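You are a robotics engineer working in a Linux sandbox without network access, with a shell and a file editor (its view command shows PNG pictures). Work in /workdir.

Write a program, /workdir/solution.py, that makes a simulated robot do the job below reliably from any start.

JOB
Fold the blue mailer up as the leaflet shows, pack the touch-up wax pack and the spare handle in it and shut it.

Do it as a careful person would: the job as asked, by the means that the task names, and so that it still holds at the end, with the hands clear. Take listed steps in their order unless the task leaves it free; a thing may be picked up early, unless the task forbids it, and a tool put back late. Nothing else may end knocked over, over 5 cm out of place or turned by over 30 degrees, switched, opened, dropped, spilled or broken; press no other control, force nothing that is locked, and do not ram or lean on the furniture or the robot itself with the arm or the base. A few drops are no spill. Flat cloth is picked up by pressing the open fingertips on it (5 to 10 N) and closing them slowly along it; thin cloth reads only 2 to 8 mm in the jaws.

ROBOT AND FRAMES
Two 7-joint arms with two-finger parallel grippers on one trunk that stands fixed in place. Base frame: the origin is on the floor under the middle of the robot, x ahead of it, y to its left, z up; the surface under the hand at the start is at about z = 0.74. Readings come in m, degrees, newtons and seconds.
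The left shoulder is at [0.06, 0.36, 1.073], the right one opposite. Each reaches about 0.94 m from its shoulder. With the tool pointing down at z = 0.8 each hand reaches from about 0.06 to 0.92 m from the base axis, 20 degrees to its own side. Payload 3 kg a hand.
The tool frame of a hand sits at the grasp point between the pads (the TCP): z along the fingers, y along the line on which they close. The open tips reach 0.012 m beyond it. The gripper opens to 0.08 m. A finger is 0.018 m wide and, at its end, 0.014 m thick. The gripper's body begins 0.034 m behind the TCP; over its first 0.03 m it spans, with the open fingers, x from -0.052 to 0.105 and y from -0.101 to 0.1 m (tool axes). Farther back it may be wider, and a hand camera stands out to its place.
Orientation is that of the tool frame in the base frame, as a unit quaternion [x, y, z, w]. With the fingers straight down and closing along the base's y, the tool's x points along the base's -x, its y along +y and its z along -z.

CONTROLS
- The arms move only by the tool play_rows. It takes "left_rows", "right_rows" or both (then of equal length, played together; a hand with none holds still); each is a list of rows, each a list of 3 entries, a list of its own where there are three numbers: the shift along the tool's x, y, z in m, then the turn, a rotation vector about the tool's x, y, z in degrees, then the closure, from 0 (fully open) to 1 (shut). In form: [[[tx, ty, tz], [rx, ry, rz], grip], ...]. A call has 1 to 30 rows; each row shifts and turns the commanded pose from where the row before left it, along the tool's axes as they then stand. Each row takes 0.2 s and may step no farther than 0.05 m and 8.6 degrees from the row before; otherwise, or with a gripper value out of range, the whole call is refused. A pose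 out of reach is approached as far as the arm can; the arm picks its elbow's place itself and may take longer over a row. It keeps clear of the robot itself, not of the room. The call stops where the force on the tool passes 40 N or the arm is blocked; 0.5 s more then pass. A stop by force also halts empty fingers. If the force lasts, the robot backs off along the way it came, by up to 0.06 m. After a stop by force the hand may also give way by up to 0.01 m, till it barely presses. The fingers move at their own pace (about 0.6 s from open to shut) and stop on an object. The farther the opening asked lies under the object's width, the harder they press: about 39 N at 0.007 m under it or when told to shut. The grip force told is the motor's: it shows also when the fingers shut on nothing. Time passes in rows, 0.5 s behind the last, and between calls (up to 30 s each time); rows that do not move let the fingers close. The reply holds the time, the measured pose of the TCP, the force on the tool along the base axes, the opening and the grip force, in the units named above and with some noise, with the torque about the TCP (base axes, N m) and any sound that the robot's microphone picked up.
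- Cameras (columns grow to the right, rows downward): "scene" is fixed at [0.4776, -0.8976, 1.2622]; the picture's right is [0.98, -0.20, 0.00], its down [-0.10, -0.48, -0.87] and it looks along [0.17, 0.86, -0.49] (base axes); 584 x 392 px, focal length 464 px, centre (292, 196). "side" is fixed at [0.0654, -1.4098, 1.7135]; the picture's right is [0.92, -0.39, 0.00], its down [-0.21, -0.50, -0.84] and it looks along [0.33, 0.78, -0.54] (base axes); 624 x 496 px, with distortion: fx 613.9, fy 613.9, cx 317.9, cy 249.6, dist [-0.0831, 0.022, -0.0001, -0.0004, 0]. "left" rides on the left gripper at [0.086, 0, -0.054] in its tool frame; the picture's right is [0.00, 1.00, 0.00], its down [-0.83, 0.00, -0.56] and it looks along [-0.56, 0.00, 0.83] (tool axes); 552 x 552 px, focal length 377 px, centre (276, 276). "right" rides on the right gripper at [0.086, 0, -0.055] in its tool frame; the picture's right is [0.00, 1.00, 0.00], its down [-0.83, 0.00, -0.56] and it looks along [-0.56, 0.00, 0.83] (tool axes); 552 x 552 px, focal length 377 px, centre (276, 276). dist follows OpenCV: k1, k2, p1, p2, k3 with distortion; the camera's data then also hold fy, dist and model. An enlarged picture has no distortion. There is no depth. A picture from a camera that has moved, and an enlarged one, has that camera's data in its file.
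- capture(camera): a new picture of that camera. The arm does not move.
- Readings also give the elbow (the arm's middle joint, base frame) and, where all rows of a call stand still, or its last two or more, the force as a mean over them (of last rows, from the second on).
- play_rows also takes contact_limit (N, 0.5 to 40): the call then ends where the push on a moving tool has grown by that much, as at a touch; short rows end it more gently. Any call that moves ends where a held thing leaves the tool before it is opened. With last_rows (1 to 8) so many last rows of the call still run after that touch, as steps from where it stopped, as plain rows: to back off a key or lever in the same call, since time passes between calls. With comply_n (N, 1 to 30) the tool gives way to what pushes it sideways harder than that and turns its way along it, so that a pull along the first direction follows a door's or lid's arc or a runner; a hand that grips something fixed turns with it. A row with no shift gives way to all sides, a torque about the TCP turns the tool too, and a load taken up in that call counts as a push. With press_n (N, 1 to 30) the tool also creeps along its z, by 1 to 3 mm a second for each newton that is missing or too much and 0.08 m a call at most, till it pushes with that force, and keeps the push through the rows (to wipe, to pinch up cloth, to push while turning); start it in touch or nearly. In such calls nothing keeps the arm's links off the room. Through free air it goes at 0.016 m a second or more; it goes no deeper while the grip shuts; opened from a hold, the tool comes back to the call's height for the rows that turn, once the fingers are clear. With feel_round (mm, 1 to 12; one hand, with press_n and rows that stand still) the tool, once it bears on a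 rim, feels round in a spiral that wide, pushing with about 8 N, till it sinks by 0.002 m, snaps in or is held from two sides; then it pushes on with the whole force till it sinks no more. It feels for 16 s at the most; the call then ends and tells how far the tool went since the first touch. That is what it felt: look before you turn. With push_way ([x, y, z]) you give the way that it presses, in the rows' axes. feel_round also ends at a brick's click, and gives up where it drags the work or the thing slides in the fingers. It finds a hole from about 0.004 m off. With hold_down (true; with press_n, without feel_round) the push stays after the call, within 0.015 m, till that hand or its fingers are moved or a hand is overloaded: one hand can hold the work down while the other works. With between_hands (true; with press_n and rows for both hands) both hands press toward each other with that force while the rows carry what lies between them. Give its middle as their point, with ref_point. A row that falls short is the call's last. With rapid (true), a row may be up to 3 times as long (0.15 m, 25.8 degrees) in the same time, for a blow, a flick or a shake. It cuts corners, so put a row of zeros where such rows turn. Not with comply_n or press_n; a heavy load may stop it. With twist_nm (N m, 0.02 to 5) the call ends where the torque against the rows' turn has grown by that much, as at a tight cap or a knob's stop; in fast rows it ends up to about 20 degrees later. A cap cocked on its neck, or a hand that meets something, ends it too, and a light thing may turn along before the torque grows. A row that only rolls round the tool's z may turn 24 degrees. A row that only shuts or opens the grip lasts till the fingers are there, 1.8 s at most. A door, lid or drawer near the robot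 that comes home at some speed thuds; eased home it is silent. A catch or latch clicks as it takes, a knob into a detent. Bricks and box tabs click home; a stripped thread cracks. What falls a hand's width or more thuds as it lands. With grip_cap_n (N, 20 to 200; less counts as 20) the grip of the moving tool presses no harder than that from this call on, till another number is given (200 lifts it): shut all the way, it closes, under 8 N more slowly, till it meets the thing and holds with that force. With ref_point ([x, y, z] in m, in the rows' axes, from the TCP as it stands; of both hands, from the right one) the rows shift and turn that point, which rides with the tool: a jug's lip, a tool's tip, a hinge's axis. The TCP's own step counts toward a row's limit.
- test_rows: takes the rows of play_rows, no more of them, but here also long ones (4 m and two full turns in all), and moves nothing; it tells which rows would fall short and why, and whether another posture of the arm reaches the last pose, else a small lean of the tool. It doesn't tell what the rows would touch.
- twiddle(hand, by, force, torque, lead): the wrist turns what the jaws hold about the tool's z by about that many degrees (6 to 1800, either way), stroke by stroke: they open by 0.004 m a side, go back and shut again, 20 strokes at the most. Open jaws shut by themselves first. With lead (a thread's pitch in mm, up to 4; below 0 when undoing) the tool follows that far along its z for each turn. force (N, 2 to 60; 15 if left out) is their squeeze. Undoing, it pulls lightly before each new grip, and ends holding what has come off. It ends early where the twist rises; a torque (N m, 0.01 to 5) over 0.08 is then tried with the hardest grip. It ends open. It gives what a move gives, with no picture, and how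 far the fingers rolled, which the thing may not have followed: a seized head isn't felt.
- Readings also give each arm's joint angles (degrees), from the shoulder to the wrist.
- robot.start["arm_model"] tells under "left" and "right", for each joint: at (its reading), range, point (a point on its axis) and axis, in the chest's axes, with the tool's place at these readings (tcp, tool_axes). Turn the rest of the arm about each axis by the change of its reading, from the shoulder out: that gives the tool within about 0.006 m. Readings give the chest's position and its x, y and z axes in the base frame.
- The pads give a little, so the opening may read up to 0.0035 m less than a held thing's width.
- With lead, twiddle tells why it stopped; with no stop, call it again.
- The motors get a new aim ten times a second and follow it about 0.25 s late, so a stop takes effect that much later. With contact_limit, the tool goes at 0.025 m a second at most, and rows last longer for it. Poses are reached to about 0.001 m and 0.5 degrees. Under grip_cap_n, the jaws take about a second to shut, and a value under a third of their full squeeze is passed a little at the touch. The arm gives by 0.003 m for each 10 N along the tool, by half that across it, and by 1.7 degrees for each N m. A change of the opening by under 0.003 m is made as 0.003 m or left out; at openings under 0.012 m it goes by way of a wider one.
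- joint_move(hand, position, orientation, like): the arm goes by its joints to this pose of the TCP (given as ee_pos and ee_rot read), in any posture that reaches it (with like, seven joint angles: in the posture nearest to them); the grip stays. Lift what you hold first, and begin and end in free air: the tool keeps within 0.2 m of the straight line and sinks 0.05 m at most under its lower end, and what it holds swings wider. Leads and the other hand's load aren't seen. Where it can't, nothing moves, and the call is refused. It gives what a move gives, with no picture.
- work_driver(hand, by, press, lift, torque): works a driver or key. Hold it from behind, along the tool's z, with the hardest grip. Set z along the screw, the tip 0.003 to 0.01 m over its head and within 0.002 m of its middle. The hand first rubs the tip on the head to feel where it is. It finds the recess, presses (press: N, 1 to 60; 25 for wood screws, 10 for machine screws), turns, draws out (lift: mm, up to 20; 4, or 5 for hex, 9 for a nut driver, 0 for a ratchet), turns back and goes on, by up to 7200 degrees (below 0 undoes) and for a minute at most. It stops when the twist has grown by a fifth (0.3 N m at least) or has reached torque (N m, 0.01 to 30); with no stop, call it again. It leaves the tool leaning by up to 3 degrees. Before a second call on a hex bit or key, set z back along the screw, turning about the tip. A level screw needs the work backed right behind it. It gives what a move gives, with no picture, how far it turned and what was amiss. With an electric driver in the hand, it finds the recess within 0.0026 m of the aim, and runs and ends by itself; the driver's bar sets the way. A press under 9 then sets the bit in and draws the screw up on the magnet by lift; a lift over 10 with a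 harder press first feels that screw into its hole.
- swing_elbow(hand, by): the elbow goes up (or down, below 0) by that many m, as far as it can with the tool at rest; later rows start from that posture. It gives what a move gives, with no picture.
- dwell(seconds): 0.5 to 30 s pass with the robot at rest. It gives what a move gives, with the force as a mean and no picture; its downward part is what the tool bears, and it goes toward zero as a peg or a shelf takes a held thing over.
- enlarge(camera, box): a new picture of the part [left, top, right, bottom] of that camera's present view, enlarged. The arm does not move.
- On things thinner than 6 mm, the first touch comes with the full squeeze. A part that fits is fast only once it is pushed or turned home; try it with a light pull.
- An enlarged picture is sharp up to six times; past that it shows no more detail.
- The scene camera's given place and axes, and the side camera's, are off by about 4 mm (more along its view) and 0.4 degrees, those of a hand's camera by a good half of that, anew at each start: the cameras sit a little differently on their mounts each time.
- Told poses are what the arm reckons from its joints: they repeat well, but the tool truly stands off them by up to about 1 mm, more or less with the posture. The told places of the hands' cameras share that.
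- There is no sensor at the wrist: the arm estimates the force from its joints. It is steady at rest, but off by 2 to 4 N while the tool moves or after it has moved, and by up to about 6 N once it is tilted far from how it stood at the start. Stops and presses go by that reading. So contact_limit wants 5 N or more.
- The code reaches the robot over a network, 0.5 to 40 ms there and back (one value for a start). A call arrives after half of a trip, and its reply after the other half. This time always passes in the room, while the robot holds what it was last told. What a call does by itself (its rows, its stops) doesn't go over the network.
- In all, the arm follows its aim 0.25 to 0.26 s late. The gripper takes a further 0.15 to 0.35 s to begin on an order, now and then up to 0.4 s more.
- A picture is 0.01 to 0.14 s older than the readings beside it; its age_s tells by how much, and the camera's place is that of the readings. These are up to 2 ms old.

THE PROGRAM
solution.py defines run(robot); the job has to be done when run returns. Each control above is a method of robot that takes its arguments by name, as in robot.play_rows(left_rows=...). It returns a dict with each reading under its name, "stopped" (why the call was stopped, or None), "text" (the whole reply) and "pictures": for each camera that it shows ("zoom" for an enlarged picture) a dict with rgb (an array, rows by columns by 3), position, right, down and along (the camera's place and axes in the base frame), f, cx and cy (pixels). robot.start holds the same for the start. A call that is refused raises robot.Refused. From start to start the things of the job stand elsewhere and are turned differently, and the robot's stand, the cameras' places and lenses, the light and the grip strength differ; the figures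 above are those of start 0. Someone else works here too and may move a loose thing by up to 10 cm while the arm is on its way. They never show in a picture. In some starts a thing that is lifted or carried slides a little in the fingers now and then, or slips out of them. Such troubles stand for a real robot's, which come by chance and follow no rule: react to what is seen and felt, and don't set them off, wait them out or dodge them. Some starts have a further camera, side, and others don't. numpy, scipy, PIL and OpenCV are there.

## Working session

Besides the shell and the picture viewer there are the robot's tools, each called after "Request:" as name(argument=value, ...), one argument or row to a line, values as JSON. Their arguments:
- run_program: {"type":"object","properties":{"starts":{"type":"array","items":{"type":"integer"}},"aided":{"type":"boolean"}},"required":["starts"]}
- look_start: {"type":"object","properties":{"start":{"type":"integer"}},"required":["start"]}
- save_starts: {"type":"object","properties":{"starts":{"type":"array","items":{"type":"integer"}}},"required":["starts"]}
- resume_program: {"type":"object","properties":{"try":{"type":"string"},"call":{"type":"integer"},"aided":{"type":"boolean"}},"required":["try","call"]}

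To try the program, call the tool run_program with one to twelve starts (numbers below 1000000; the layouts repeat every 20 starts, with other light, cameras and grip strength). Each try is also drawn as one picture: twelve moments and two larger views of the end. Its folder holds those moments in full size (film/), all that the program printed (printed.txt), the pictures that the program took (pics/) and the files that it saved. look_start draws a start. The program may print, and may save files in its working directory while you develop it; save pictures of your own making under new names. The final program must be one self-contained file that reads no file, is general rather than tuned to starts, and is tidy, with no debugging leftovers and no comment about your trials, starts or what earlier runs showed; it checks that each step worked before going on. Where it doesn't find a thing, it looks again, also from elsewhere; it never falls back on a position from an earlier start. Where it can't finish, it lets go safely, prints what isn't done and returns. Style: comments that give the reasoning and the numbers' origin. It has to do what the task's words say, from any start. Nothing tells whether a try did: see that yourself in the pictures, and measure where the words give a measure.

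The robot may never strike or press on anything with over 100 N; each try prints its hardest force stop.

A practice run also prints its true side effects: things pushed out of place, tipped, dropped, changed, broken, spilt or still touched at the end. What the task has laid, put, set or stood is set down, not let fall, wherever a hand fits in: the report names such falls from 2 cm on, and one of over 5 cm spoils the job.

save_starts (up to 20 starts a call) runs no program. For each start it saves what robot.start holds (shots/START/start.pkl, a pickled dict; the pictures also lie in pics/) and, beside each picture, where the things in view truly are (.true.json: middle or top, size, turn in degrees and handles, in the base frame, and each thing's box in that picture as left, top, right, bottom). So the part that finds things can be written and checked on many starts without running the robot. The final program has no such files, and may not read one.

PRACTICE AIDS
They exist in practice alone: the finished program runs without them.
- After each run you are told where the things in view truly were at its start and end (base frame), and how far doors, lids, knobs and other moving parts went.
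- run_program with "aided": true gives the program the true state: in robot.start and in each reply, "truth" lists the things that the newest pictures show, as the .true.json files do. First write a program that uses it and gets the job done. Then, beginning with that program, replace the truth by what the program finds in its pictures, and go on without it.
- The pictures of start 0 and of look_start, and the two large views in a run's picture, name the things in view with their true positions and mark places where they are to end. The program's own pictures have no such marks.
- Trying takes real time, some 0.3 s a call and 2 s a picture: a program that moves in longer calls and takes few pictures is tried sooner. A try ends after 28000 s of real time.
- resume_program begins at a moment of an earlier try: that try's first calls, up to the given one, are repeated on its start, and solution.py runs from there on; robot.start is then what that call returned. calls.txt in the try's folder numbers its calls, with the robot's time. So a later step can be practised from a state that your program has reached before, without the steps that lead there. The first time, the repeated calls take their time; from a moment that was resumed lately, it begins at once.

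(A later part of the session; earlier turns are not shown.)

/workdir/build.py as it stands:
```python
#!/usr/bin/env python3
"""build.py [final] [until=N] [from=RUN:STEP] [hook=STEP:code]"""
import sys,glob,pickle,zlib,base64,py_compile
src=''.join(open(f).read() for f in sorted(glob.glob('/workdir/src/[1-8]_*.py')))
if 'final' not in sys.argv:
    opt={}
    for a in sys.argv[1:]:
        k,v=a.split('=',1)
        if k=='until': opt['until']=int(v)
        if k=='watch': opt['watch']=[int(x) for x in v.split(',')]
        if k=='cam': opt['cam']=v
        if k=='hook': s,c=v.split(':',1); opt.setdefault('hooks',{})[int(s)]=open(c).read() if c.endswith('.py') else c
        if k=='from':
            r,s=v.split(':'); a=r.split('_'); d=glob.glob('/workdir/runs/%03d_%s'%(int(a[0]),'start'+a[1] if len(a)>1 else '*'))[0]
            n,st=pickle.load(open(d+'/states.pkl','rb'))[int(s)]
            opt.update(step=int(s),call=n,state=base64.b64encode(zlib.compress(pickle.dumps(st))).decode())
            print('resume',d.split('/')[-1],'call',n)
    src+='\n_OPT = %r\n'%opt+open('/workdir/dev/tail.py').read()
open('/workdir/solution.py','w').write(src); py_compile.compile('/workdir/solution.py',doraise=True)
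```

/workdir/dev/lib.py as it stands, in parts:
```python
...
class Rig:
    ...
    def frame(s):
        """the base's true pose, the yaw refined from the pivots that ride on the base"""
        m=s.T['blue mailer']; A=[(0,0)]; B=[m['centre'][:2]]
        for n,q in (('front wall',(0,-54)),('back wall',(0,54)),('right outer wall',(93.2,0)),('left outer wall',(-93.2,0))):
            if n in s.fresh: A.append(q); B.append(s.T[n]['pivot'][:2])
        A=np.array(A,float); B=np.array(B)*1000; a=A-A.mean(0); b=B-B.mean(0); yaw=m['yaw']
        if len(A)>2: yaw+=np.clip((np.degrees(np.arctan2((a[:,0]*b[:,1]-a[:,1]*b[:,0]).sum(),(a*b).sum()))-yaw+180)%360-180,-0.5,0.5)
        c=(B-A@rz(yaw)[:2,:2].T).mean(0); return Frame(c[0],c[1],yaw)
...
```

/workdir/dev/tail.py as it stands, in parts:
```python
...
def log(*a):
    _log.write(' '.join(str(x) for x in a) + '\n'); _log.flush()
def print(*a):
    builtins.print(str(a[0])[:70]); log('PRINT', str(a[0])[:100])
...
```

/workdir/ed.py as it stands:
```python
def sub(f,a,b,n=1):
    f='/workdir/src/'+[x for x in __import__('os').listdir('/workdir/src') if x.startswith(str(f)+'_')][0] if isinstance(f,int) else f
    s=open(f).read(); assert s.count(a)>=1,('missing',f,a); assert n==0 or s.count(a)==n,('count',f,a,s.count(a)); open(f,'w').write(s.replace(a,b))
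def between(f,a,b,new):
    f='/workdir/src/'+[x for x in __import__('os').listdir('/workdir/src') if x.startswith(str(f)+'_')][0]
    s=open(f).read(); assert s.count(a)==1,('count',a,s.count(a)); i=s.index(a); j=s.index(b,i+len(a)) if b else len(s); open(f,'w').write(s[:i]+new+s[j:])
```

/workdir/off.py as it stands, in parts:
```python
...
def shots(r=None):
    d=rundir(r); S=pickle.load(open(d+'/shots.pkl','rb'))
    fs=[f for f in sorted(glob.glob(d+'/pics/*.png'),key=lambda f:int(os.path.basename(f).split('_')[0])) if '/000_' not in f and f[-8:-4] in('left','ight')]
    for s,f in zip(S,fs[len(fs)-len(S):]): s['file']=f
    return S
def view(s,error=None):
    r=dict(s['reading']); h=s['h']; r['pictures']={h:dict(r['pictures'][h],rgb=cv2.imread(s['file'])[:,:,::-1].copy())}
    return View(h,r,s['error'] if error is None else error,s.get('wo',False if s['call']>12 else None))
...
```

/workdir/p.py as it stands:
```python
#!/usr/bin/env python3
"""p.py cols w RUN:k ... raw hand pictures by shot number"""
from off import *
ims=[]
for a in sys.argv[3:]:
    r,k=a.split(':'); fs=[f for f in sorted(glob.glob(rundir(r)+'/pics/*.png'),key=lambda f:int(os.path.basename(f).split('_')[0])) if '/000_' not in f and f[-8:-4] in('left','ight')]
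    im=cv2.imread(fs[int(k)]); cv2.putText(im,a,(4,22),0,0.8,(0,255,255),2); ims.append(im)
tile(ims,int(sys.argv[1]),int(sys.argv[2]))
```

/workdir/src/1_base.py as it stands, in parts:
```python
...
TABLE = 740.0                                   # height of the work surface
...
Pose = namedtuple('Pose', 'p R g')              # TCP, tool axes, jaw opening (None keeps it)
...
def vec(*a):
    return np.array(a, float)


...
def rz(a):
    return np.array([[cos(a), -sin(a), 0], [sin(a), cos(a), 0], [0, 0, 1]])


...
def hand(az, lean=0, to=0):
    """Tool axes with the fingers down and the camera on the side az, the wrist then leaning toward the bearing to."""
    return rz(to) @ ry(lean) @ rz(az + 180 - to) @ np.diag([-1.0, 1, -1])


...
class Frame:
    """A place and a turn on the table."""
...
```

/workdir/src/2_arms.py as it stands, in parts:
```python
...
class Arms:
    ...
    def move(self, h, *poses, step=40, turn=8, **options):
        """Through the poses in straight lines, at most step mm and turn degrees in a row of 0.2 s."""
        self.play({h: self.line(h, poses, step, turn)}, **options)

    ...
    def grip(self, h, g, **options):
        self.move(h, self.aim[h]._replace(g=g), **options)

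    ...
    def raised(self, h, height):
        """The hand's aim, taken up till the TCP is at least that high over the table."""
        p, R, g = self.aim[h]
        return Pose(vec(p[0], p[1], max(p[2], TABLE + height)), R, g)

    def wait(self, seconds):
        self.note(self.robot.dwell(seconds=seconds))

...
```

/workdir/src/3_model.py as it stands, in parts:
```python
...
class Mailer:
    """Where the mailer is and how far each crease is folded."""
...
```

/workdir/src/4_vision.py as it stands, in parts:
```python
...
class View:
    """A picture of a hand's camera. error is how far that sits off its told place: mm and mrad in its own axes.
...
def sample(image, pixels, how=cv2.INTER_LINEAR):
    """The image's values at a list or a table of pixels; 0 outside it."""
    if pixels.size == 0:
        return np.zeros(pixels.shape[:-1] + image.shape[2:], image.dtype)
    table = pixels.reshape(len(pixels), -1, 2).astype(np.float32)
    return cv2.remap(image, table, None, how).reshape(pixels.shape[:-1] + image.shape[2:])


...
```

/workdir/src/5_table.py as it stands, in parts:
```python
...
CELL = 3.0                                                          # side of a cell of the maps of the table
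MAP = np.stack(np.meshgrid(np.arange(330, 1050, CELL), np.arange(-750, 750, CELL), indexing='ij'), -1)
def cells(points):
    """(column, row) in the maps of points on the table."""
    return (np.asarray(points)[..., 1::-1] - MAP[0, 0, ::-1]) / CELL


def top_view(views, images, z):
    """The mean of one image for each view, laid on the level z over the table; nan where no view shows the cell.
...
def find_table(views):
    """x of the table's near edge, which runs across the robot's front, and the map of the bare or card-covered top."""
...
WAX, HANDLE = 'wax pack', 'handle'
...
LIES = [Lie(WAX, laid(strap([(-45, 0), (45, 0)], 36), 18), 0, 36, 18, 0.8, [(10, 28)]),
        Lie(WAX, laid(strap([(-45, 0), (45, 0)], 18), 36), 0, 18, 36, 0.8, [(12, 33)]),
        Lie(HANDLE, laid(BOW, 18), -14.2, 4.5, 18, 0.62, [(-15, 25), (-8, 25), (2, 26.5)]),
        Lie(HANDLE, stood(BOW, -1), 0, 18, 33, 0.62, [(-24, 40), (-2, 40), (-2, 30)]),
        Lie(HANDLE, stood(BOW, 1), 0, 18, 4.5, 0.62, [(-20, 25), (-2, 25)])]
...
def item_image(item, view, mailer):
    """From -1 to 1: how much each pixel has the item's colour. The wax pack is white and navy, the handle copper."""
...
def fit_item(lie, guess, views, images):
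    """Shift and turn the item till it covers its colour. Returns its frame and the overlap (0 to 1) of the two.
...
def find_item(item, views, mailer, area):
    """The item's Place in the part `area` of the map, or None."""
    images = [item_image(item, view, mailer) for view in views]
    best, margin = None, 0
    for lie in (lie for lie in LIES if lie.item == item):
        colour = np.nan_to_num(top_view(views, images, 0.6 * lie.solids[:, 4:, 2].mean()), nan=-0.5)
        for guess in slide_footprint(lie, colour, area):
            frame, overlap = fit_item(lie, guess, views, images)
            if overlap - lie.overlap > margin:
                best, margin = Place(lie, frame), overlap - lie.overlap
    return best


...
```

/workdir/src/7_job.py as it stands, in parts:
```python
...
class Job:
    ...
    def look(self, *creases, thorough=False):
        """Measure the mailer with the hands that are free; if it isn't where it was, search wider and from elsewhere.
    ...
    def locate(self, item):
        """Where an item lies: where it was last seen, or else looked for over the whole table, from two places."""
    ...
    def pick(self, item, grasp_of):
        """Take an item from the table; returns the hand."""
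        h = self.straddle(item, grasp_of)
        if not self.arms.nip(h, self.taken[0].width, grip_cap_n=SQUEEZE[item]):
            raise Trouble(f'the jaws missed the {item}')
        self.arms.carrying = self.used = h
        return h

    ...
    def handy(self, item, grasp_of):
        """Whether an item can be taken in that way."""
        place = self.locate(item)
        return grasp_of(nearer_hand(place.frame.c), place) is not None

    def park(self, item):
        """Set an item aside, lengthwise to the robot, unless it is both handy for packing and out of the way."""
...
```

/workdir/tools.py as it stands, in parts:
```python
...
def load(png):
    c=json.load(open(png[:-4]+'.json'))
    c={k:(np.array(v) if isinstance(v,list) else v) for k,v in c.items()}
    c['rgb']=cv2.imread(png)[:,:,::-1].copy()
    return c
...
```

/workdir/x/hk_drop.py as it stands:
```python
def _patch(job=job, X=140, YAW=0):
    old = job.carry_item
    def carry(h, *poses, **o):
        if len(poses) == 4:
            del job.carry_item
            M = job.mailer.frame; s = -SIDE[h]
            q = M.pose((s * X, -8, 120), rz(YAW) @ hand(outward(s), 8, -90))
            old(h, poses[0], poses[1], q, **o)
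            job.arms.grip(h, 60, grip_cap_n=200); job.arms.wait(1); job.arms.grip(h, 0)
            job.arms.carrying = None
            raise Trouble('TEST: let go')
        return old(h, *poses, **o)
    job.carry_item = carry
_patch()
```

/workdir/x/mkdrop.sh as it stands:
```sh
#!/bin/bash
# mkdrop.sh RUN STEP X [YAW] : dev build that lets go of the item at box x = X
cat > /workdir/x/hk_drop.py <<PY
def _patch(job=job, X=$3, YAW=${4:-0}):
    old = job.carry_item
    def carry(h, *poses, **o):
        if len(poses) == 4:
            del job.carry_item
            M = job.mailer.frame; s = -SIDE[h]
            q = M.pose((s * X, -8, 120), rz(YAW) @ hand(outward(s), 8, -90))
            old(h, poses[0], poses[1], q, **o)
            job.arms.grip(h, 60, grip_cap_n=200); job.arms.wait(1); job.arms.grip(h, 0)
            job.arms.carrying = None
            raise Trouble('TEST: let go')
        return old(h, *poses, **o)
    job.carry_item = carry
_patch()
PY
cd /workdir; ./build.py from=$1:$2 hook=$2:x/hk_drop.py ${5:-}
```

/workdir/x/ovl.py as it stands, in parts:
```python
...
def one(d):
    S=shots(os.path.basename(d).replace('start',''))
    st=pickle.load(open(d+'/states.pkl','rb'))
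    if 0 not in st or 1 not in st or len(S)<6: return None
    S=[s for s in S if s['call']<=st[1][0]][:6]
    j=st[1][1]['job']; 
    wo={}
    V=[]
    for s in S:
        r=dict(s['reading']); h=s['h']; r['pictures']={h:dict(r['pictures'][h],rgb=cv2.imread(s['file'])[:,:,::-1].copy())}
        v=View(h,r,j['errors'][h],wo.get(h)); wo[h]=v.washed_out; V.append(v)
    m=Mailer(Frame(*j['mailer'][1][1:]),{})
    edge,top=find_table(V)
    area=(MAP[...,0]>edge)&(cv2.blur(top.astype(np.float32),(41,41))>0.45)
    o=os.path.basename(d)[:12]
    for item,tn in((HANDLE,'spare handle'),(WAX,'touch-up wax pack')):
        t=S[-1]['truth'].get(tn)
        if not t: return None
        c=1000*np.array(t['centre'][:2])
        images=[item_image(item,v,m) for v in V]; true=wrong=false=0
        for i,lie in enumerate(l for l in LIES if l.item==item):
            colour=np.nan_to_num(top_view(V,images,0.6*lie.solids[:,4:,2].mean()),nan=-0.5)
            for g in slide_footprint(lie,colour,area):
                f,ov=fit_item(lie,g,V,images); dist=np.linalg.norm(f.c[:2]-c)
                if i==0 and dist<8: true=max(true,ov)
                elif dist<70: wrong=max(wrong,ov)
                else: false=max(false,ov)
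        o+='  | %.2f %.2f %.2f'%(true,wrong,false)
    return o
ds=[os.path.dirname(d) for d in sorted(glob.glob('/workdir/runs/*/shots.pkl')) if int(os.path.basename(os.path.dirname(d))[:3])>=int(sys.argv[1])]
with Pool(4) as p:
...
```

```bash
cd /workdir && cat > x/ovl2.py <<'EOF'
from off import *
from multiprocessing import Pool
def slide(lie, colour, area):
    yaws, scores = range(0, 360 if lie.grip else 180, 10), []
    for yaw in yaws:
        foot = np.zeros((61, 61), np.uint8)
        for corners in lie.solids @ rz(yaw)[1::-1].T / CELL + 30:
            cv2.fillConvexPoly(foot, cv2.convexHull(np.round(corners * 8).astype(np.int32)), 1, shift=3)
        ring = cv2.dilate(foot, np.ones((11, 11), np.uint8)) - cv2.dilate(foot, np.ones((5, 5), np.uint8))
        scores.append(cv2.filter2D(colour, -1, foot / foot.sum() - ring / ring.sum()))
    scores = np.array(scores) * area
    for _ in range(3):
        k, row, column = np.unravel_index(scores.argmax(), scores.shape)
        if scores[k, row, column] > 0.15:
            yield Frame(*MAP[row, column], yaws[k]),scores[k, row, column]
        scores *= np.linalg.norm(MAP - MAP[row, column], axis=2) > 100
def one(d):
    S=shots(os.path.basename(d).replace('start',''))
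    st=pickle.load(open(d+'/states.pkl','rb'))
    if 0 not in st or 1 not in st or len(S)<6: return None
    S=[s for s in S if s['call']<=st[1][0]][:6]
    j=st[1][1]['job']; wo={}; V=[]
    for s in S:
        r=dict(s['reading']); h=s['h']; r['pictures']={h:dict(r['pictures'][h],rgb=cv2.imread(s['file'])[:,:,::-1].copy())}
        v=View(h,r,j['errors'][h],wo.get(h)); wo[h]=v.washed_out; V.append(v)
    m=Mailer(Frame(*j['mailer'][1][1:]),{})
    edge,top=find_table(V)
    area=(MAP[...,0]>edge)&(cv2.blur(top.astype(np.float32),(41,41))>0.45)
    o=os.path.basename(d)[:12]+' e%.0f'%edge; item=WAX
    t=S[-1]['truth'].get('touch-up wax pack')
    if not t: return None
    c=1000*np.array(t['centre'][:2]); images=[item_image(item,v,m) for v in V]
    for i,lie in enumerate(l for l in LIES if l.item==item):
        colour=np.nan_to_num(top_view(V,images,0.6*lie.solids[:,4:,2].mean()),nan=-0.5)
        for g,sc in slide(lie,colour,area):
            f,ov=fit_item(lie,g,V,images); dist=np.linalg.norm(f.c[:2]-c)
            if i==0 and dist<8: o+=' | TRUE s%.2f'%sc
            elif dist>70 and ov>0.78: o+=' | %d %s s%.2f o%.2f'%(i,f,sc,ov)
    return o
ds=[os.path.dirname(d) for d in sorted(glob.glob('/workdir/runs/*/shots.pkl')) if 67<=int(os.path.basename(os.path.dirname(d))[:3])<=69]
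with Pool(2) as p:
    for o in p.imap(one,ds):
        if o: print(o)
EOF
./r x/ovl2.py; ./p.py 3 450 69_57:0 69_57:1 69_57:2 69_57:3 69_57:4 69_57:5
```

```text
067_start40 e439 | TRUE s1.75 | 1 (706.2 -799.6 -0.0) s1.01 o0.84
067_start41 e440 | TRUE s1.76
067_start42 e488 | TRUE s1.76 | 1 (1069.0 701.6 -15.4) s1.33 o0.83
067_start43 e439 | TRUE s1.72
067_start44 e437 | TRUE s1.82 | 1 (860.6 608.6 -10.3) s1.05 o0.88
067_start45 e440 | TRUE s1.59
067_start46 e442 | TRUE s1.63
067_start47 e439 | TRUE s1.84 | 1 (861.0 614.0 -14.9) s1.09 o0.82
069_start48 e538 | TRUE s1.77
069_start49 e490 | TRUE s1.57
069_start50 e488 | TRUE s1.70 | 1 (716.3 -795.9 17.6) s1.01 o0.85
069_start51 e488 | TRUE s1.66 | 1 (1060.9 674.0 -167.5) s1.11 o0.79 | 1 (883.3 657.3 155.6) s1.05 o0.79
069_start52 e438 | TRUE s1.58
069_start53 e438 | TRUE s1.57
069_start54 e489 | TRUE s1.51 | 1 (882.2 604.6 170.6) s1.09 o0.87
069_start55 e490 | TRUE s1.80 | 1 (1063.1 654.0 -14.8) s1.24 o0.84 | 1 (887.0 655.7 151.9) s1.12 o0.80
069_start56 e489 | TRUE s1.54 | 1 (643.8 -795.5 15.4) s1.04 o0.84 | 1 (827.2 -794.1 20.6) s1.01 o0.84
069_start57 e438 | TRUE s1.89 | 1 (863.4 609.9 -11.7) s1.09 o0.87
069_start58 e488 | TRUE s1.80
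069_start59 e487 | TRUE s1.60 | 1 (879.6 603.9 153.9) s1.13 o0.86
```

View /workdir/view/a.png

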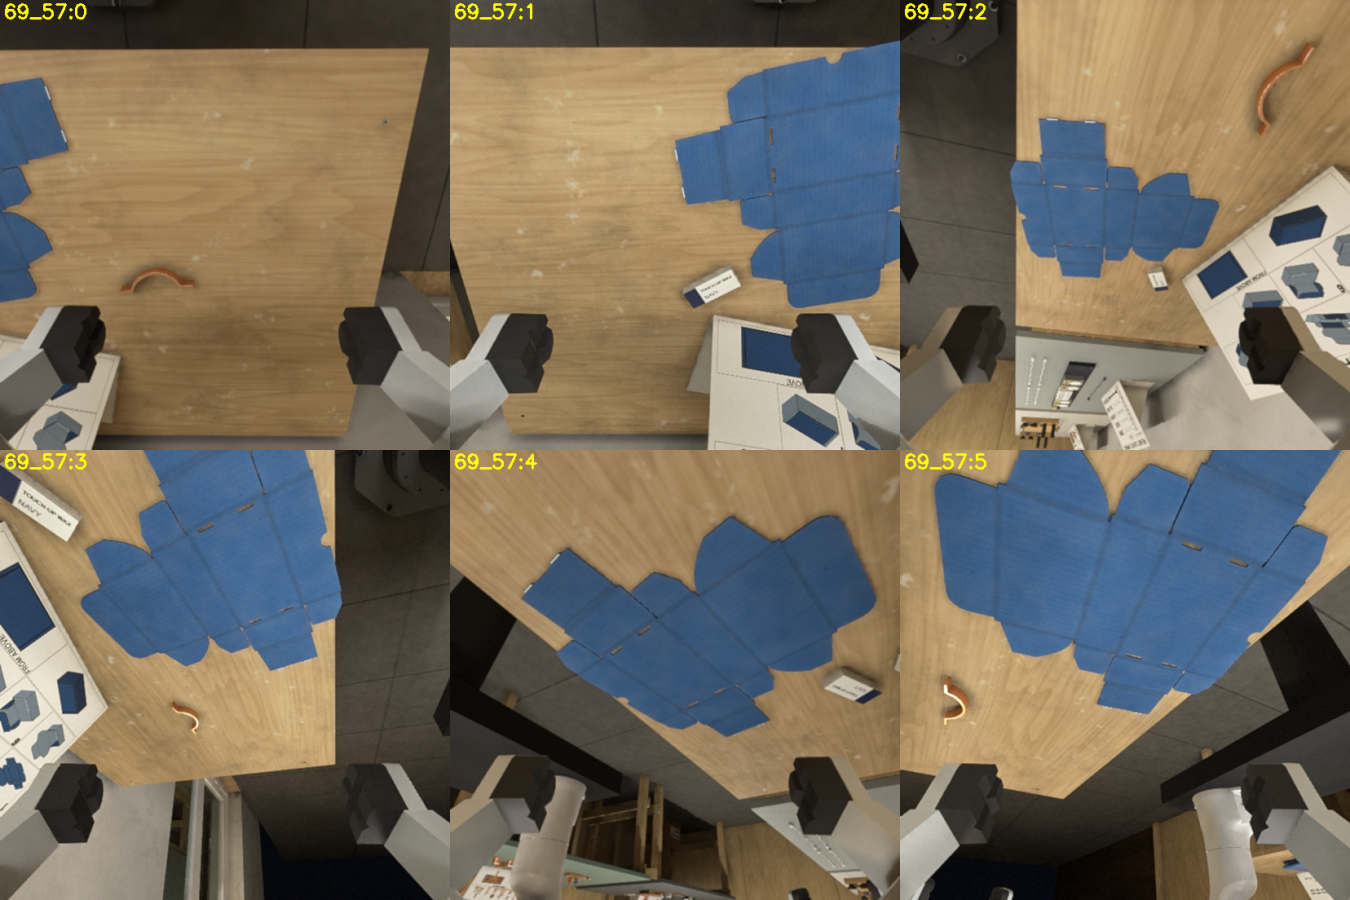

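```bash
cd /workdir && python3 - <<'EOF'
from ed import *
sub(5,"            if overlap - lie.overlap > margin:\n","            if overlap - lie.overlap > margin and sample(area.astype(np.uint8), cells([frame.c]))[0]:\n")
EOF
sed -i 's/else: false=max(false,ov)/elif sample(area.astype(np.uint8), cells([f.c]))[0]: false=max(false,ov)/' x/ovl.py; ./r x/ovl.py 59 | awk '{printf "%s %s/%s %s/%s;  ", substr($1,10), $3,$5,$7,$9} NR%5==0{print ""}'
```

```text
20 0.87/0.00 0.99/0.57;  22 0.86/0.51 0.95/0.00;  23 0.79/0.00 0.96/0.63;  31 0.76/0.00 0.97/0.80;  34 0.88/0.09 0.95/0.62;  
35 0.88/0.19 0.97/0.83;  21 0.82/0.28 0.96/0.72;  24 0.92/0.12 0.98/0.00;  25 0.92/0.00 0.98/0.58;  26 0.89/0.22 0.94/0.73;  
27 0.83/0.00 0.98/0.00;  29 0.85/0.00 0.98/0.60;  21 0.81/0.29 0.96/0.73;  30 0.79/0.00 0.95/0.57;  32 0.89/0.33 0.96/0.56;  
33 0.79/0.00 0.97/0.00;  36 0.81/0.08 0.99/0.00;  37 0.88/0.38 0.97/0.00;  38 0.79/0.00 0.96/0.00;  40 0.86/0.31 0.97/0.55;  
41 0.82/0.33 0.96/0.73;  42 0.91/0.48 0.97/0.00;  43 0.86/0.00 0.98/0.00;  44 0.93/0.22 0.98/0.00;  45 0.89/0.00 0.97/0.60;  
46 0.93/0.34 0.98/0.70;  47 0.83/0.55 0.96/0.00;  48 0.82/0.68 0.99/0.00;  49 0.89/0.00 0.99/0.61;  50 0.79/0.18 0.96/0.54;  
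51 0.84/0.22 0.95/0.00;  52 0.90/0.33 0.95/0.55;  53 0.79/0.00 0.97/0.60;  54 0.89/0.00 0.96/0.00;  55 0.88/0.44 0.98/0.80;  
56 0.85/0.00 0.97/0.00;  57 0.89/0.12 0.97/0.00;  58 0.89/0.00 0.99/0.00;  59 0.93/0.00 0.96/0.00;  27 0.84/0.03 0.98/0.00;  
34 0.87/0.17 0.95/0.00;  35 0.89/0.15 0.97/0.81;  28 0.88/0.19 0.98/0.00;  35 0.88/0.14 0.98/0.00;  39 0.84/0.23 0.97/0.00;  
28 0.88/0.00 0.98/0.00;  35 0.90/0.12 0.97/0.81;  35 0.88/0.15 0.98/0.80;  54 0.86/0.00 0.96/0.85;  35 0.89/0.13 0.97/0.00;  
117 0.88/0.59 0.98/0.68;  209 0.85/0.00 0.98/0.60;  
```

```bash
cd /workdir && x/mkdrop.sh 79_117 18 88 0
```

```text
resume 079_start117 call 506
```

Request:
resume_program(
  try="079_start117",
  call=506,
  aided=true,
)

```text
start 117: the program ran to its end; ended at 1140 s after 178 calls; force stops 0; side effects: none; picture: runs/086_start117/film.png
truly, at the start (base frame, m): blue mailer middle [0.561, -0.113, 0.741], turned -79.0 degrees; touch-up wax pack middle [0.794, -0.277, 0.749], turned 121.0 degrees; blue mailer inside top [0.565, -0.112, 0.743], turned -79.0 degrees; spare handle middle [0.777, 0.221, 0.749], turned -84.0 degrees; blue mailer left inner wall middle [0.525, 0.075, 0.741], turned to 0.0 degrees (shut 90.0, open 0.0); blue mailer left wall top middle [0.531, 0.042, 0.741], turned to 0.0 degrees (shut 90.0, open 0.0); blue mailer left outer wall middle [0.538, 0.009, 0.741], turned to -0.0 degrees (shut 90.0, open 0.0); blue mailer left front ear middle [0.458, -0.017, 0.741], turned to -0.0 degrees (shut 90.0, open 0.0); blue mailer left back ear middle [0.621, 0.014, 0.741], turned to 0.0 degrees (shut 90.0, open 0.0); blue mailer left lid wing middle [0.706, 0.021, 0.741], turned to 0.0 degrees (shut 90.0, open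 0.0); blue mailer front wall middle [0.479, -0.129, 0.741], turned to 0.0 degrees (shut 90.0, open 0.0); blue mailer back wall middle [0.644, -0.097, 0.741], turned to -0.0 degrees (shut 90.0, open 0.0); blue mailer lid middle [0.726, -0.081, 0.741], turned to -0.0 degrees (shut 90.0, open 0.0); blue mailer tuck flap middle [0.804, -0.067, 0.741], turned to -0.0 degrees (shut 90.0, open 0.0)
truly, at the end (base frame, m): blue mailer middle [0.603, -0.004, 0.741], turned -89.0 degrees; touch-up wax pack middle [0.628, -0.005, 0.752], turned -90.0 degrees; blue mailer inside top [0.607, -0.004, 0.743], turned -89.0 degrees; spare handle middle [0.594, -0.004, 0.752], turned 90.0 degrees; blue mailer right wall top middle [0.604, -0.095, 0.803], turned to 88.7 degrees (shut 90.0, open 0.0); blue mailer left wall top middle [0.602, 0.086, 0.803], turned to 88.7 degrees (shut 90.0, open 0.0); blue mailer right back ear middle [0.634, -0.094, 0.77], turned to 89.5 degrees (shut 90.0, open 0.0); blue mailer left back ear middle [0.632, 0.086, 0.77], turned to 89.5 degrees (shut 90.0, open 0.0); blue mailer right lid wing middle [0.605, -0.085, 0.778], turned to 93.6 degrees (shut 90.0, open 0.0); blue mailer left lid wing middle [0.603, 0.077, 0.778], turned to 92.0 degrees (shut 90.0, open 0.0); blue mailer right outer wall middle [0.604, -0.098, 0.772], turned to 89.5 degrees (shut 90.0, open 0.0); blue mailer left outer wall middle [0.602, 0.089, 0.772], turned to 89.5 degrees (shut 90.0, open 0.0); blue mailer right inner wall middle [0.604, -0.091, 0.773], turned to 90.6 degrees (shut 90.0, open 0.0); blue mailer left inner wall middle [0.602, 0.082, 0.773], turned to 90.7 degrees (shut 90.0, open 0.0); blue mailer left front ear middle [0.572, 0.085, 0.771], turned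 to 89.5 degrees (shut 90.0, open 0.0); blue mailer lid middle [0.603, -0.004, 0.8], turned to 91.3 degrees (shut 90.0, open 0.0)
truly, parts that move: blue mailer left inner wall turns from 90 (shut) to 0 (open) degrees: 0 at the start, 0 to 110.2 on the way, 90.7 at the end; blue mailer left wall top turns from 90 (shut) to 0 (open) degrees: 0 at the start, -0.1 to 99.3 on the way, 88.7 at the end; blue mailer left outer wall turns from 90 (shut) to 0 (open) degrees: -0 at the start, -0.9 to 90.4 on the way, 89.5 at the end; blue mailer left front ear turns from 90 (shut) to 0 (open) degrees: -0 at the start, -0.7 to 150.3 on the way, 89.5 at the end; blue mailer left back ear turns from 90 (shut) to 0 (open) degrees: 0 at the start, -27.9 to 151.2 on the way, 89.5 at the end; blue mailer left lid wing turns from 90 (shut) to 0 (open) degrees: 0 at the start, 0 to 160.5 on the way, 92 at the end; blue mailer front wall turns from 90 (shut) to 0 (open) degrees: 0 at the start, 0 to 134.6 on the way, 89.2 at the end; blue mailer back wall turns from 90 (shut) to 0 (open) degrees: -0 at the start, -0 to 148.4 on the way, 91.2 at the end
packing the wax pack: TEST: let go
The mailer is folded, packed and shut.
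```

```bash
cd /workdir && ./G
```

```text
/workdir/runs/086_start117
== 18 packing the wax pack  #506 t=871 peak=2
  v0,1 0.86 0s (602.5 -3.5 -89.7) err[0.5 0.9 0.0] F90 L-60 B89 be+89 be-89 fe-89 fe+89 o+90 t+88 i+
  v2 wax pack 0 (785.7 -410.5 0.4) 0.99 ([0.786, -0.41, 0.749], -180.0)
  v2 wax pack 1 (776.6 -409.9 12.1) 0.79 ([0.786, -0.41, 0.749], -180.0)
  v3 0.90 0s (602.0 -4.6 -89.6) err[1.6 0.2 0.2] F90 L-60 B89 be+89 be-89 fe-89 fe+89 o+90 t+88 i+91
PRINT packing the wax pack: TEST: let go
  v4,5 0.81 0s (602.7 -3.9 -89.5) err[0.6 1.1 0.2] F90 L-60 B89 be+89 be-89 fe-89 fe+89 o+90 t+88 i+
  v7,8 0.82 0s (602.7 -3.6 -89.5) err[0.3 1.1 0.2] F90 L-60 B89 be+89 be-89 fe-89 fe+89 o+90 t+88 i+
  v9,10 0.85 0s (602.7 -3.6 -89.5) err[0.3 0.7 0.0] F90 L-60 B89 be+89 be-89 fe-89 fe+89 o+90 t+88 i
  v11,12,13,14 wax pack 0 (600.5 -303.2 90.1) 0.98 ([0.599, -0.301, 0.749], -89.0)
  v11,12,13,14 wax pack 0 (900.1 656.5 66.0) 0.67 ([0.599, -0.301, 0.749], -89.0)
  v11,12,13,14 wax pack 0 (1035.8 626.4 -5.2) 0.52 ([0.599, -0.301, 0.749], -89.0)
  v11,12,13,14 wax pack 1 (595.9 -274.6 109.2) 0.72 ([0.599, -0.301, 0.749], -89.0)
  v11,12,13,14 wax pack 1 (892.5 641.1 85.6) 0.78 ([0.599, -0.301, 0.749], -89.0)
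  v11,12,13,14 wax pack 1 (1031.1 623.9 -14.9) 0.69 ([0.599, -0.301, 0.749], -89.0)
  v15 wax pack 0 (599.5 -302.1 90.9) 1.00 ([0.599, -0.301, 0.749], -89.0)
  v15 wax pack 1 (599.0 -311.5 102.4) 0.79 ([0.599, -0.301, 0.749], -89.0)
  v16 0.91 0s (602.4 -4.5 -89.4) err[1.2 0.3 0.1] F90 L-60 B89 be+89 be-89 fe-89 fe+89 o+90 t+88 i+9
== 19 packing the handle  #599 t=1007 peak=4
  v18,19 0.86 0s (602.7 -3.4 -89.5) err[0.1 0.7 0.0] F90 L-60 B89 be+89 be-89 fe-89 fe+89 o+90 t+88 
  v20 handle 2 (778.5 410.0 -0.0) 0.83 ([0.778, 0.41, 0.749], -1.0)
  v20 handle 2 (717.0 452.1 -66.3) 0.55 ([0.778, 0.41, 0.749], -1.0)
  v21 0.90 0s (603.3 -1.7 -89.7) err[-1.6 1.3 -0.2] F90 L-60 B89 be+89 be-89 fe-89 fe+89 o+90 t+88 i
  #624 left hand out of reach, approached as far as the arm can: row 1 [0.597, -0.002, 0.822] [55.3,
== 20 shutting the lid  #629 t=1050 peak=5
  v23,24 0.85 1s (602.9 -3.6 -89.5) err[0.3 0.9 0.0] F90 L-60 B89 be+89 be-89 fe-89 fe+89 o+90 t+88 
  v25 0.90 0s (603.7 -1.5 -89.9) err[-1.7 1.7 -0.4] F90 L-60 B89 be+89 be-89 fe-89 fe+89 o+90 t+88 i
  v26 0.87 0s (604.0 -1.8 -90.0) err[-1.4 2.1 -0.5] F90 L-60 B89 be+89 be-89 fe-89 fe+89 o+90 t+88 i
  v27 0.81 0s (604.3 -1.8 -90.5) err[-1.8 2.2 -0.7] F90 L20(17) B89 be+89 be-89 fe-89 fe+89 o+90 t+8
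  v28,29 0.83 1s (603.8 -4.5 -89.4) err[0.2 0.8 0.0] F90 L94 B89 be+89 be-89 fe-89 fe+89 o+90 t+88 i
  v30,31 0.70 1s (602.6 -5.8 -89.4) err[1.5 -0.5 0.0] F90 L93 B89 be+89 be-89 fe-89 fe+89 o+90 t+88 
PRINT The mailer is folded, packed and shut.
END #684 t=1140 peak=18 cpu=7
```

```bash
cd /workdir && cat > x/hk_flip.py <<'EOF'
def _go(job=job):
    job.look(); h = job.pick(HANDLE, box_grasp); a = job.arms
    a.move(h, a.raised(h, 120), step=20)
    a.move(h, Pose(vec(540, 400, TABLE + 130), hand(90, 0, 0), None), Pose(vec(540, 400, TABLE + 130), hand(90, 72, 0), None), Pose(vec(540, 400, TABLE + 100), hand(90, 72, 0), None), step=15, turn=5)
    a.grip(h, 80, grip_cap_n=200); a.wait(2); a.carrying = None
    a.move(h, Pose(vec(560, 400, TABLE + 200), hand(90, 30, 0), None))
_go()
EOF
./build.py from=79_209:19 hook=19:x/hk_flip.py
```

```text
resume 079_start209 call 493
```

Request:
resume_program(
  try="079_start209",
  call=493,
  aided=true,
)

```text
start 209: the program ran to its end; ended at 1631 s after 600 calls; force stops 0; side effects: spare pull on the floor; spare pull was dropped, not set down; picture: runs/087_start209/film.png
truly, at the start (base frame, m): blue mailer middle [0.667, -0.207, 0.741], turned 26.0 degrees; touch-up wax pack middle [0.681, -0.496, 0.749], turned -21.0 degrees; blue mailer inside top [0.666, -0.203, 0.743], turned 26.0 degrees; spare handle middle [0.691, 0.175, 0.749], turned 66.0 degrees; blue mailer left inner wall middle [0.496, -0.291, 0.741], turned to -0.0 degrees (shut 90.0, open 0.0); blue mailer left wall top middle [0.526, -0.277, 0.741], turned to -0.0 degrees (shut 90.0, open 0.0); blue mailer left front ear middle [0.602, -0.332, 0.741], turned to -0.0 degrees (shut 90.0, open 0.0); blue mailer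 left outer wall middle [0.556, -0.262, 0.741], turned to -0.0 degrees (shut 90.0, open 0.0); blue mailer left back ear middle [0.529, -0.183, 0.741], turned to 0.0 degrees (shut 90.0, open 0.0); blue mailer front wall middle [0.704, -0.282, 0.741], turned to 0.0 degrees (shut 90.0, open 0.0); blue mailer left lid wing middle [0.5, -0.102, 0.741], turned to 0.0 degrees (shut 90.0, open 0.0); blue mailer back wall middle [0.63, -0.131, 0.741], turned to -0.0 degrees (shut 90.0, open 0.0)
truly, at the end (base frame, m): blue mailer middle [0.639, -0.151, 0.741], turned -90.0 degrees; touch-up wax pack middle [0.649, -0.153, 0.752], turned 91.0 degrees; blue mailer inside top [0.643, -0.151, 0.743], turned -90.0 degrees; spare handle middle [0.292, 0.279, 0.009], turned -21.0 degrees; blue mailer left lid wing middle [0.728, -0.068, 0.848], turned to 90.2 degrees (shut 90.0, open 0.0); blue mailer right lid wing middle [0.729, -0.232, 0.848], turned to 92.0 degrees (shut 90.0, open 0.0); blue mailer right wall top middle [0.64, -0.241, 0.803], turned to 88.6 degrees (shut 90.0, open 0.0); blue mailer left wall top middle [0.638, -0.061, 0.803], turned to 88.5 degrees (shut 90.0, open 0.0); blue mailer right outer wall middle [0.64, -0.245, 0.772], turned to 89.5 degrees (shut 90.0, open 0.0); blue mailer left outer wall middle [0.638, -0.057, 0.772], turned to 89.5 degrees (shut 90.0, open 0.0); blue mailer tuck flap middle [0.785, -0.15, 0.881], turned to 59.5 degrees (shut 90.0, open 0.0); blue mailer right front ear middle [0.609, -0.241, 0.771], turned to 89.5 degrees (shut 90.0, open 0.0); blue mailer right inner wall middle [0.64, -0.237, 0.773], turned to 90.7 degrees (shut 90.0, open 0.0); blue mailer left inner wall middle [0.638, -0.065, 0.773], turned to 90.8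 degrees (shut 90.0, open 0.0); blue mailer left front ear middle [0.608, -0.061, 0.771], turned to 89.5 degrees (shut 90.0, open 0.0); blue mailer right back ear middle [0.67, -0.241, 0.771], turned to 89.5 degrees (shut 90.0, open 0.0)
truly, parts that move: blue mailer left inner wall turns from 90 (shut) to 0 (open) degrees: -0 at the start, -0 to 90.8 on the way, 90.8 at the end; blue mailer left wall top turns from 90 (shut) to 0 (open) degrees: -0 at the start, -0 to 88.5 on the way, 88.5 at the end; blue mailer left front ear turns from 90 (shut) to 0 (open) degrees: -0 at the start, -0 to 89.5 on the way, 89.5 at the end; blue mailer left outer wall turns from 90 (shut) to 0 (open) degrees: -0 at the start, -0 to 89.5 on the way, 89.5 at the end; blue mailer left back ear turns from 90 (shut) to 0 (open) degrees: 0 at the start, 0 to 89.5 on the way, 89.5 at the end; blue mailer front wall turns from 90 (shut) to 0 (open) degrees: 0 at the start, 0 to 89.7 on the way, 89.7 at the end; blue mailer left lid wing turns from 90 (shut) to 0 (open) degrees: 0 at the start, 0 to 90.2 on the way, 90.2 at the end; blue mailer back wall turns from 90 (shut) to 0 (open) degrees: -0 at the start, -0 to 89.5 on the way, 89.5 at the end
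packing the handle: the handle is not to be seen
packing the handle: the handle is not to be seen
packing the handle: the handle is not to be seen
packing the handle: the handle is not to be seen
packing the handle: the handle is not to be seen
packing the handle: the handle is not to be seen
packing the handle: the handle is not to be seen
Not done: packing the handle, shutting the lid
```

```bash
cd /workdir && ./G
```

```text
/workdir/runs/087_start209
== 19 packing the handle  #493 t=853 peak=2
  v0,1 0.80 0s (635.7 -0.2 -88.8) err[-0.2 -0.3 -0.0] F90 L-58 B88 be+89 be-89 fe-89 fe+89 o+90 t+88
  v2 handle 2 (691.3 409.2 0.2) 0.86 ([0.69, 0.411, 0.749], -1.0)
  #514 heard: thud
  v3,4 0.81 0s (635.7 -0.1 -88.8) err[-0.2 -0.3 -0.0] F90 L-58 B88 be+89 be-89 fe-89 fe+89 o+90 t+88
  v6,7 0.83 0s (635.5 -0.0 -88.8) err[-0.3 -0.5 0.0] F90 L-58 B88 be+89 be-89 fe-89 fe+89 o+90 t+88 
  v16,17 0.81 0s (635.7 0.3 -88.8) err[-0.6 -0.3 -0.0] F90 L-58 B88 be+89 be-89 fe-89 fe+89 o+90 t+8
  v18 0.92 0s (635.1 -1.8 -88.9) err[1.6 -1.0 -0.0] F90 L-59 B88 be+89 be-89 fe-89 fe+89 o+90 t+88 i
  v19,20 0.82 0s (639.0 -151.2 -89.2) err[0.2 -0.0 0.3] F90 L-58 B88 be+89 be-89 fe-89 fe+89 o+90 t+
PRINT packing the handle: the handle is not to be seen
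  v29,30 0.83 0s (639.1 -150.8 -89.2) err[-0.2 0.1 0.3] F90 L-58 B88 be+89 be-89 fe-89 fe+89 o+90 t+
  v32,33 0.83 0s (639.1 -151.3 -89.2) err[0.3 0.1 0.3] F90 L-58 B88 be+89 be-89 fe-89 fe+89 o+90 t+8
  v42,43 0.83 0s (638.8 -151.2 -89.2) err[0.2 -0.2 0.3] F90 L-58 B88 be+89 be-89 fe-89 fe+89 o+90 t+
PRINT packing the handle: the handle is not to be seen
  v52,53 0.83 0s (639.0 -150.8 -89.2) err[-0.2 -0.0 0.3] F90 L-58 B88 be+89 be-89 fe-89 fe+89 o+90 t
  v55,56 0.84 0s (639.1 -151.1 -89.2) err[0.1 0.1 0.3] F90 L-58 B88 be+89 be-89 fe-89 fe+89 o+90 t+8
  v65,66 0.83 0s (639.1 -151.0 -89.2) err[0.0 0.1 0.3] F90 L-58 B88 be+89 be-89 fe-89 fe+89 o+90 t+8
PRINT packing the handle: the handle is not to be seen
  v75,76 0.84 0s (639.3 -151.1 -89.2) err[0.1 0.3 0.3] F90 L-58 B88 be+89 be-89 fe-89 fe+89 o+90 t+8
  v78,79 0.82 0s (639.2 -151.0 -89.2) err[0.0 0.2 0.3] F90 L-58 B88 be+89 be-89 fe-89 fe+89 o+90 t+8
  v88,89 0.82 0s (639.1 -151.0 -89.2) err[-0.0 0.1 0.3] F90 L-58 B88 be+89 be-89 fe-89 fe+89 o+90 t+
PRINT packing the handle: the handle is not to be seen
  v98,99 0.83 0s (638.9 -151.3 -89.2) err[0.3 -0.1 0.3] F90 L-58 B88 be+89 be-89 fe-89 fe+89 o+90 t+
  v101,102 0.83 0s (638.9 -151.3 -89.2) err[0.3 -0.1 0.3] F90 L-58 B88 be+89 be-89 fe-89 fe+89 o+90 
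  v111,112 0.81 0s (638.9 -151.2 -89.2) err[0.2 -0.1 0.3] F90 L-58 B88 be+89 be-89 fe-89 fe+89 o+90 
PRINT packing the handle: the handle is not to be seen
  v121,122 0.83 0s (639.0 -151.3 -89.2) err[0.3 0.0 0.3] F90 L-58 B88 be+89 be-89 fe-89 fe+89 o+90 t
  v124,125 0.82 0s (639.0 -151.1 -89.2) err[0.1 -0.0 0.3] F90 L-58 B88 be+89 be-89 fe-89 fe+89 o+90 
  v134,135 0.82 0s (639.1 -151.2 -89.1) err[0.2 0.1 0.4] F90 L-58 B88 be+89 be-89 fe-89 fe+89 o+90 t
PRINT packing the handle: the handle is not to be seen
  v144,145 0.83 0s (639.1 -151.1 -89.2) err[0.1 0.1 0.3] F90 L-58 B88 be+89 be-89 fe-89 fe+89 o+90 t
  v147,148 0.84 0s (639.1 -151.2 -89.2) err[0.2 0.1 0.3] F90 L-58 B88 be+89 be-89 fe-89 fe+89 o+90 t
  v157,158 0.82 0s (639.1 -150.9 -89.2) err[-0.1 0.1 0.3] F90 L-58 B88 be+89 be-89 fe-89 fe+89 o+90 
PRINT packing the handle: the handle is not to be seen
PRINT Not done: packing the handle, shutting the lid
END #1093 t=1631 peak=4 cpu=34
```

```bash
cd /workdir && cat > x/hk_flip.py <<'EOF'
def _go(job=job):
    job.look(); h = job.pick(HANDLE, box_grasp); a = job.arms
    a.move(h, a.raised(h, 120), step=20)
    a.move(h, Pose(vec(640, 420, TABLE + 130), hand(90, 0, 0), None), Pose(vec(640, 420, TABLE + 130), hand(90, 60, 0), None), Pose(vec(640, 420, TABLE + 78), hand(90, 60, 0), None), step=15, turn=5)
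    a.grip(h, 80, grip_cap_n=200); a.wait(2); a.carrying = None
    a.move(h, Pose(vec(640, 420, TABLE + 200), hand(90, 30, 0), None))
_go()
EOF
./build.py from=79_209:19 hook=19:x/hk_flip.py
```

```text
resume 079_start209 call 493
```

Request:
resume_program(
  try="079_start209",
  call=493,
  aided=true,
)

```text
start 209: the program ran to its end; ended at 1055 s after 138 calls; force stops 0; side effects: none; picture: runs/088_start209/film.png
truly, at the start (base frame, m): blue mailer middle [0.667, -0.207, 0.741], turned 26.0 degrees; touch-up wax pack middle [0.681, -0.496, 0.749], turned -21.0 degrees; blue mailer inside top [0.666, -0.203, 0.743], turned 26.0 degrees; spare handle middle [0.691, 0.175, 0.749], turned 66.0 degrees; blue mailer left inner wall middle [0.496, -0.291, 0.741], turned to -0.0 degrees (shut 90.0, open 0.0); blue mailer left wall top middle [0.526, -0.277, 0.741], turned to -0.0 degrees (shut 90.0, open 0.0); blue mailer left front ear middle [0.602, -0.332, 0.741], turned to -0.0 degrees (shut 90.0, open 0.0); blue mailer left outer wall middle [0.556, -0.262, 0.741], turned to -0.0 degrees (shut 90.0, open 0.0); blue mailer left back ear middle [0.529, -0.183, 0.741], turned to 0.0 degrees (shut 90.0, open 0.0); blue mailer front wall middle [0.704, -0.282, 0.741], turned to 0.0 degrees (shut 90.0, open 0.0); blue mailer left lid wing middle [0.5, -0.102, 0.741], turned to 0.0 degrees (shut 90.0, open 0.0); blue mailer back wall middle [0.63, -0.131, 0.741], turned to -0.0 degrees (shut 90.0, open 0.0)
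truly, at the end (base frame, m): blue mailer middle [0.637, -0.001, 0.741], turned -89.0 degrees; touch-up wax pack middle [0.65, -0.003, 0.752], turned 90.0 degrees; blue mailer inside top [0.641, -0.001, 0.743], turned -89.0 degrees; spare handle middle [0.614, 0.001, 0.76], turned 89.0 degrees; blue mailer right wall top middle [0.638, -0.091, 0.803], turned to 88.5 degrees (shut 90.0, open 0.0); blue mailer left wall top middle [0.635, 0.089, 0.803], turned to 88.5 degrees (shut 90.0, open 0.0); blue mailer right lid wing middle [0.639, -0.082, 0.778], turned to 92.0 degrees (shut 90.0, open 0.0); blue mailer left lid wing middle [0.636, 0.081, 0.778], turned to 90.2 degrees (shut 90.0, open 0.0); blue mailer right outer wall middle [0.638, -0.095, 0.772], turned to 89.5 degrees (shut 90.0, open 0.0); blue mailer right inner wall middle [0.638, -0.088, 0.773], turned to 90.8 degrees (shut 90.0, open 0.0); blue mailer left outer wall middle [0.635, 0.092, 0.772], turned to 89.5 degrees (shut 90.0, open 0.0); blue mailer left inner wall middle [0.635, 0.085, 0.773], turned to 90.8 degrees (shut 90.0, open 0.0); blue mailer lid middle [0.637, -0.001, 0.8], turned to 91.3 degrees (shut 90.0, open 0.0); blue mailer back wall middle [0.69, 0.0, 0.772], turned to 91.2 degrees (shut 90.0, open 0.0); blue mailer tuck flap middle [0.585, -0.002, 0.771], turned to 88.3 degrees (shut 90.0, open 0.0); blue mailer front wall middle [0.582, -0.002, 0.772], turned to 89.2 degrees (shut 90.0, open 0.0)
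truly, parts that move: blue mailer left inner wall turns from 90 (shut) to 0 (open) degrees: -0 at the start, -0 to 90.8 on the way, 90.8 at the end; blue mailer left wall top turns from 90 (shut) to 0 (open) degrees: -0 at the start, -0 to 88.5 on the way, 88.5 at the end; blue mailer left front ear turns from 90 (shut) to 0 (open) degrees: -0 at the start, -0 to 90 on the way, 89.5 at the end; blue mailer left outer wall turns from 90 (shut) to 0 (open) degrees: -0 at the start, -0 to 90.4 on the way, 89.5 at the end; blue mailer left back ear turns from 90 (shut) to 0 (open) degrees: 0 at the start, 0 to 90 on the way, 90 at the end; blue mailer front wall turns from 90 (shut) to 0 (open) degrees: 0 at the start, 0 to 89.4 on the way, 89.2 at the end; blue mailer left lid wing turns from 90 (shut) to 0 (open) degrees: 0 at the start, 0 to 90.2 on the way, 90.2 at the end; blue mailer back wall turns from 90 (shut) to 0 (open) degrees: -0 at the start, -0 to 91.3 on the way, 91.2 at the end
The mailer is folded, packed and shut.
```

```bash
cd /workdir && ./G | head -50
```

```text
/workdir/runs/088_start209
== 19 packing the handle  #493 t=853 peak=2
  v0,1 0.80 0s (635.7 -0.2 -88.8) err[-0.2 -0.3 -0.0] F90 L-58 B88 be+89 be-89 fe-89 fe+89 o+90 t+88
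  v2 handle 2 (691.5 409.0 0.1) 0.86 ([0.69, 0.411, 0.749], -1.0)
  v3,4 0.81 0s (635.7 -0.1 -88.8) err[-0.2 -0.3 -0.0] F90 L-58 B88 be+89 be-89 fe-89 fe+89 o+90 t+88
  v6,7 0.82 0s (635.6 0.2 -88.8) err[-0.5 -0.4 -0.0] F90 L-58 B88 be+89 be-89 fe-89 fe+89 o+90 t+88 
  v8,9,10,11 handle 2 (604.4 433.8 67.7) 0.80 ([0.606, 0.433, 0.749], 67.0)
  v12 handle 2 (606.7 433.2 67.1) 0.89 ([0.606, 0.433, 0.749], 67.0)
  v13 0.89 0s (637.0 2.2 -89.0) err[-2.4 1.1 -0.2] F90 L-58 B88 be+89 be-89 fe-89 fe+89 o+90 t+88 i+
  STOP #566 stopped in row 13 (left hand): the force on the tool changed by as much as was asked; th
== 20 shutting the lid  #572 t=963 peak=3
  v15,16 0.80 1s (636.0 -0.1 -88.7) err[-0.3 -0.3 0.3] F90 L-58 B88 be+89 be-89 fe-89 fe+89 o+90 t+8
  v17 0.79 0s (637.5 2.2 -89.0) err[-2.2 1.2 0.1] F90 L-58 B88 be+89 be-89 fe-89 fe+89 o+90 t+88 i+9
  v18 0.81 0s (638.0 2.4 -89.2) err[-2.7 1.1 -0.1] F90 L-58 B88 be+89 be-89 fe-89 fe+89 o+90 t+88 i+
  v19 0.62 0s (638.2 2.1 -89.6) err[-2.7 1.3 -0.5] F90 L22(18) B88 be+89 be-89 fe-89 fe+89 o+90 t+88
  v20,21 0.76 1s (635.6 -1.2 -88.8) err[0.0 -1.2 0.3] F90 L94 B88(91) be+89 be-89 fe-89 fe+89 o+90 t
  v22,23 0.70 1s (635.0 -2.8 -88.9) err[1.6 -1.9 0.1] F90 L93 B88(91) be+89 be-89 fe-89 fe+89 o+90 t
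PRINT The mailer is folded, packed and shut.
END #631 t=1055 peak=18 cpu=7
```

```bash
cd /workdir && cat > x/hk_flip.py <<'EOF'
def _go(job=job):
    a = job.arms
    for lean, z in ((84, 106), (76, 98), (68, 88), (88, 112), (80, 104)):
        job.look()
        if not job.handy(HANDLE, box_grasp): job.park(HANDLE)
        h = job.pick(HANDLE, box_grasp)
        a.move(h, a.raised(h, 120), step=20)
        a.move(h, Pose(vec(680, 400, TABLE + 140), hand(180), None), Pose(vec(680, 400, TABLE + 140), hand(180, lean, 90), None), Pose(vec(680, 400, TABLE + z), hand(180, lean, 90), None), step=15, turn=5)
        a.grip(h, 80, grip_cap_n=200); a.wait(2); a.carrying = None
        a.move(h, Pose(vec(680, 440, TABLE + 200), hand(180, 30, 90), None))
        job.look(); p = job.locate(HANDLE); log('LANDED', [l is p.lie for l in LIES].index(True), p.frame)
        if p.lie is LIES[4]: break
_go()
EOF
./build.py from=79_209:19 hook=19:x/hk_flip.py
```

```text
resume 079_start209 call 493
```

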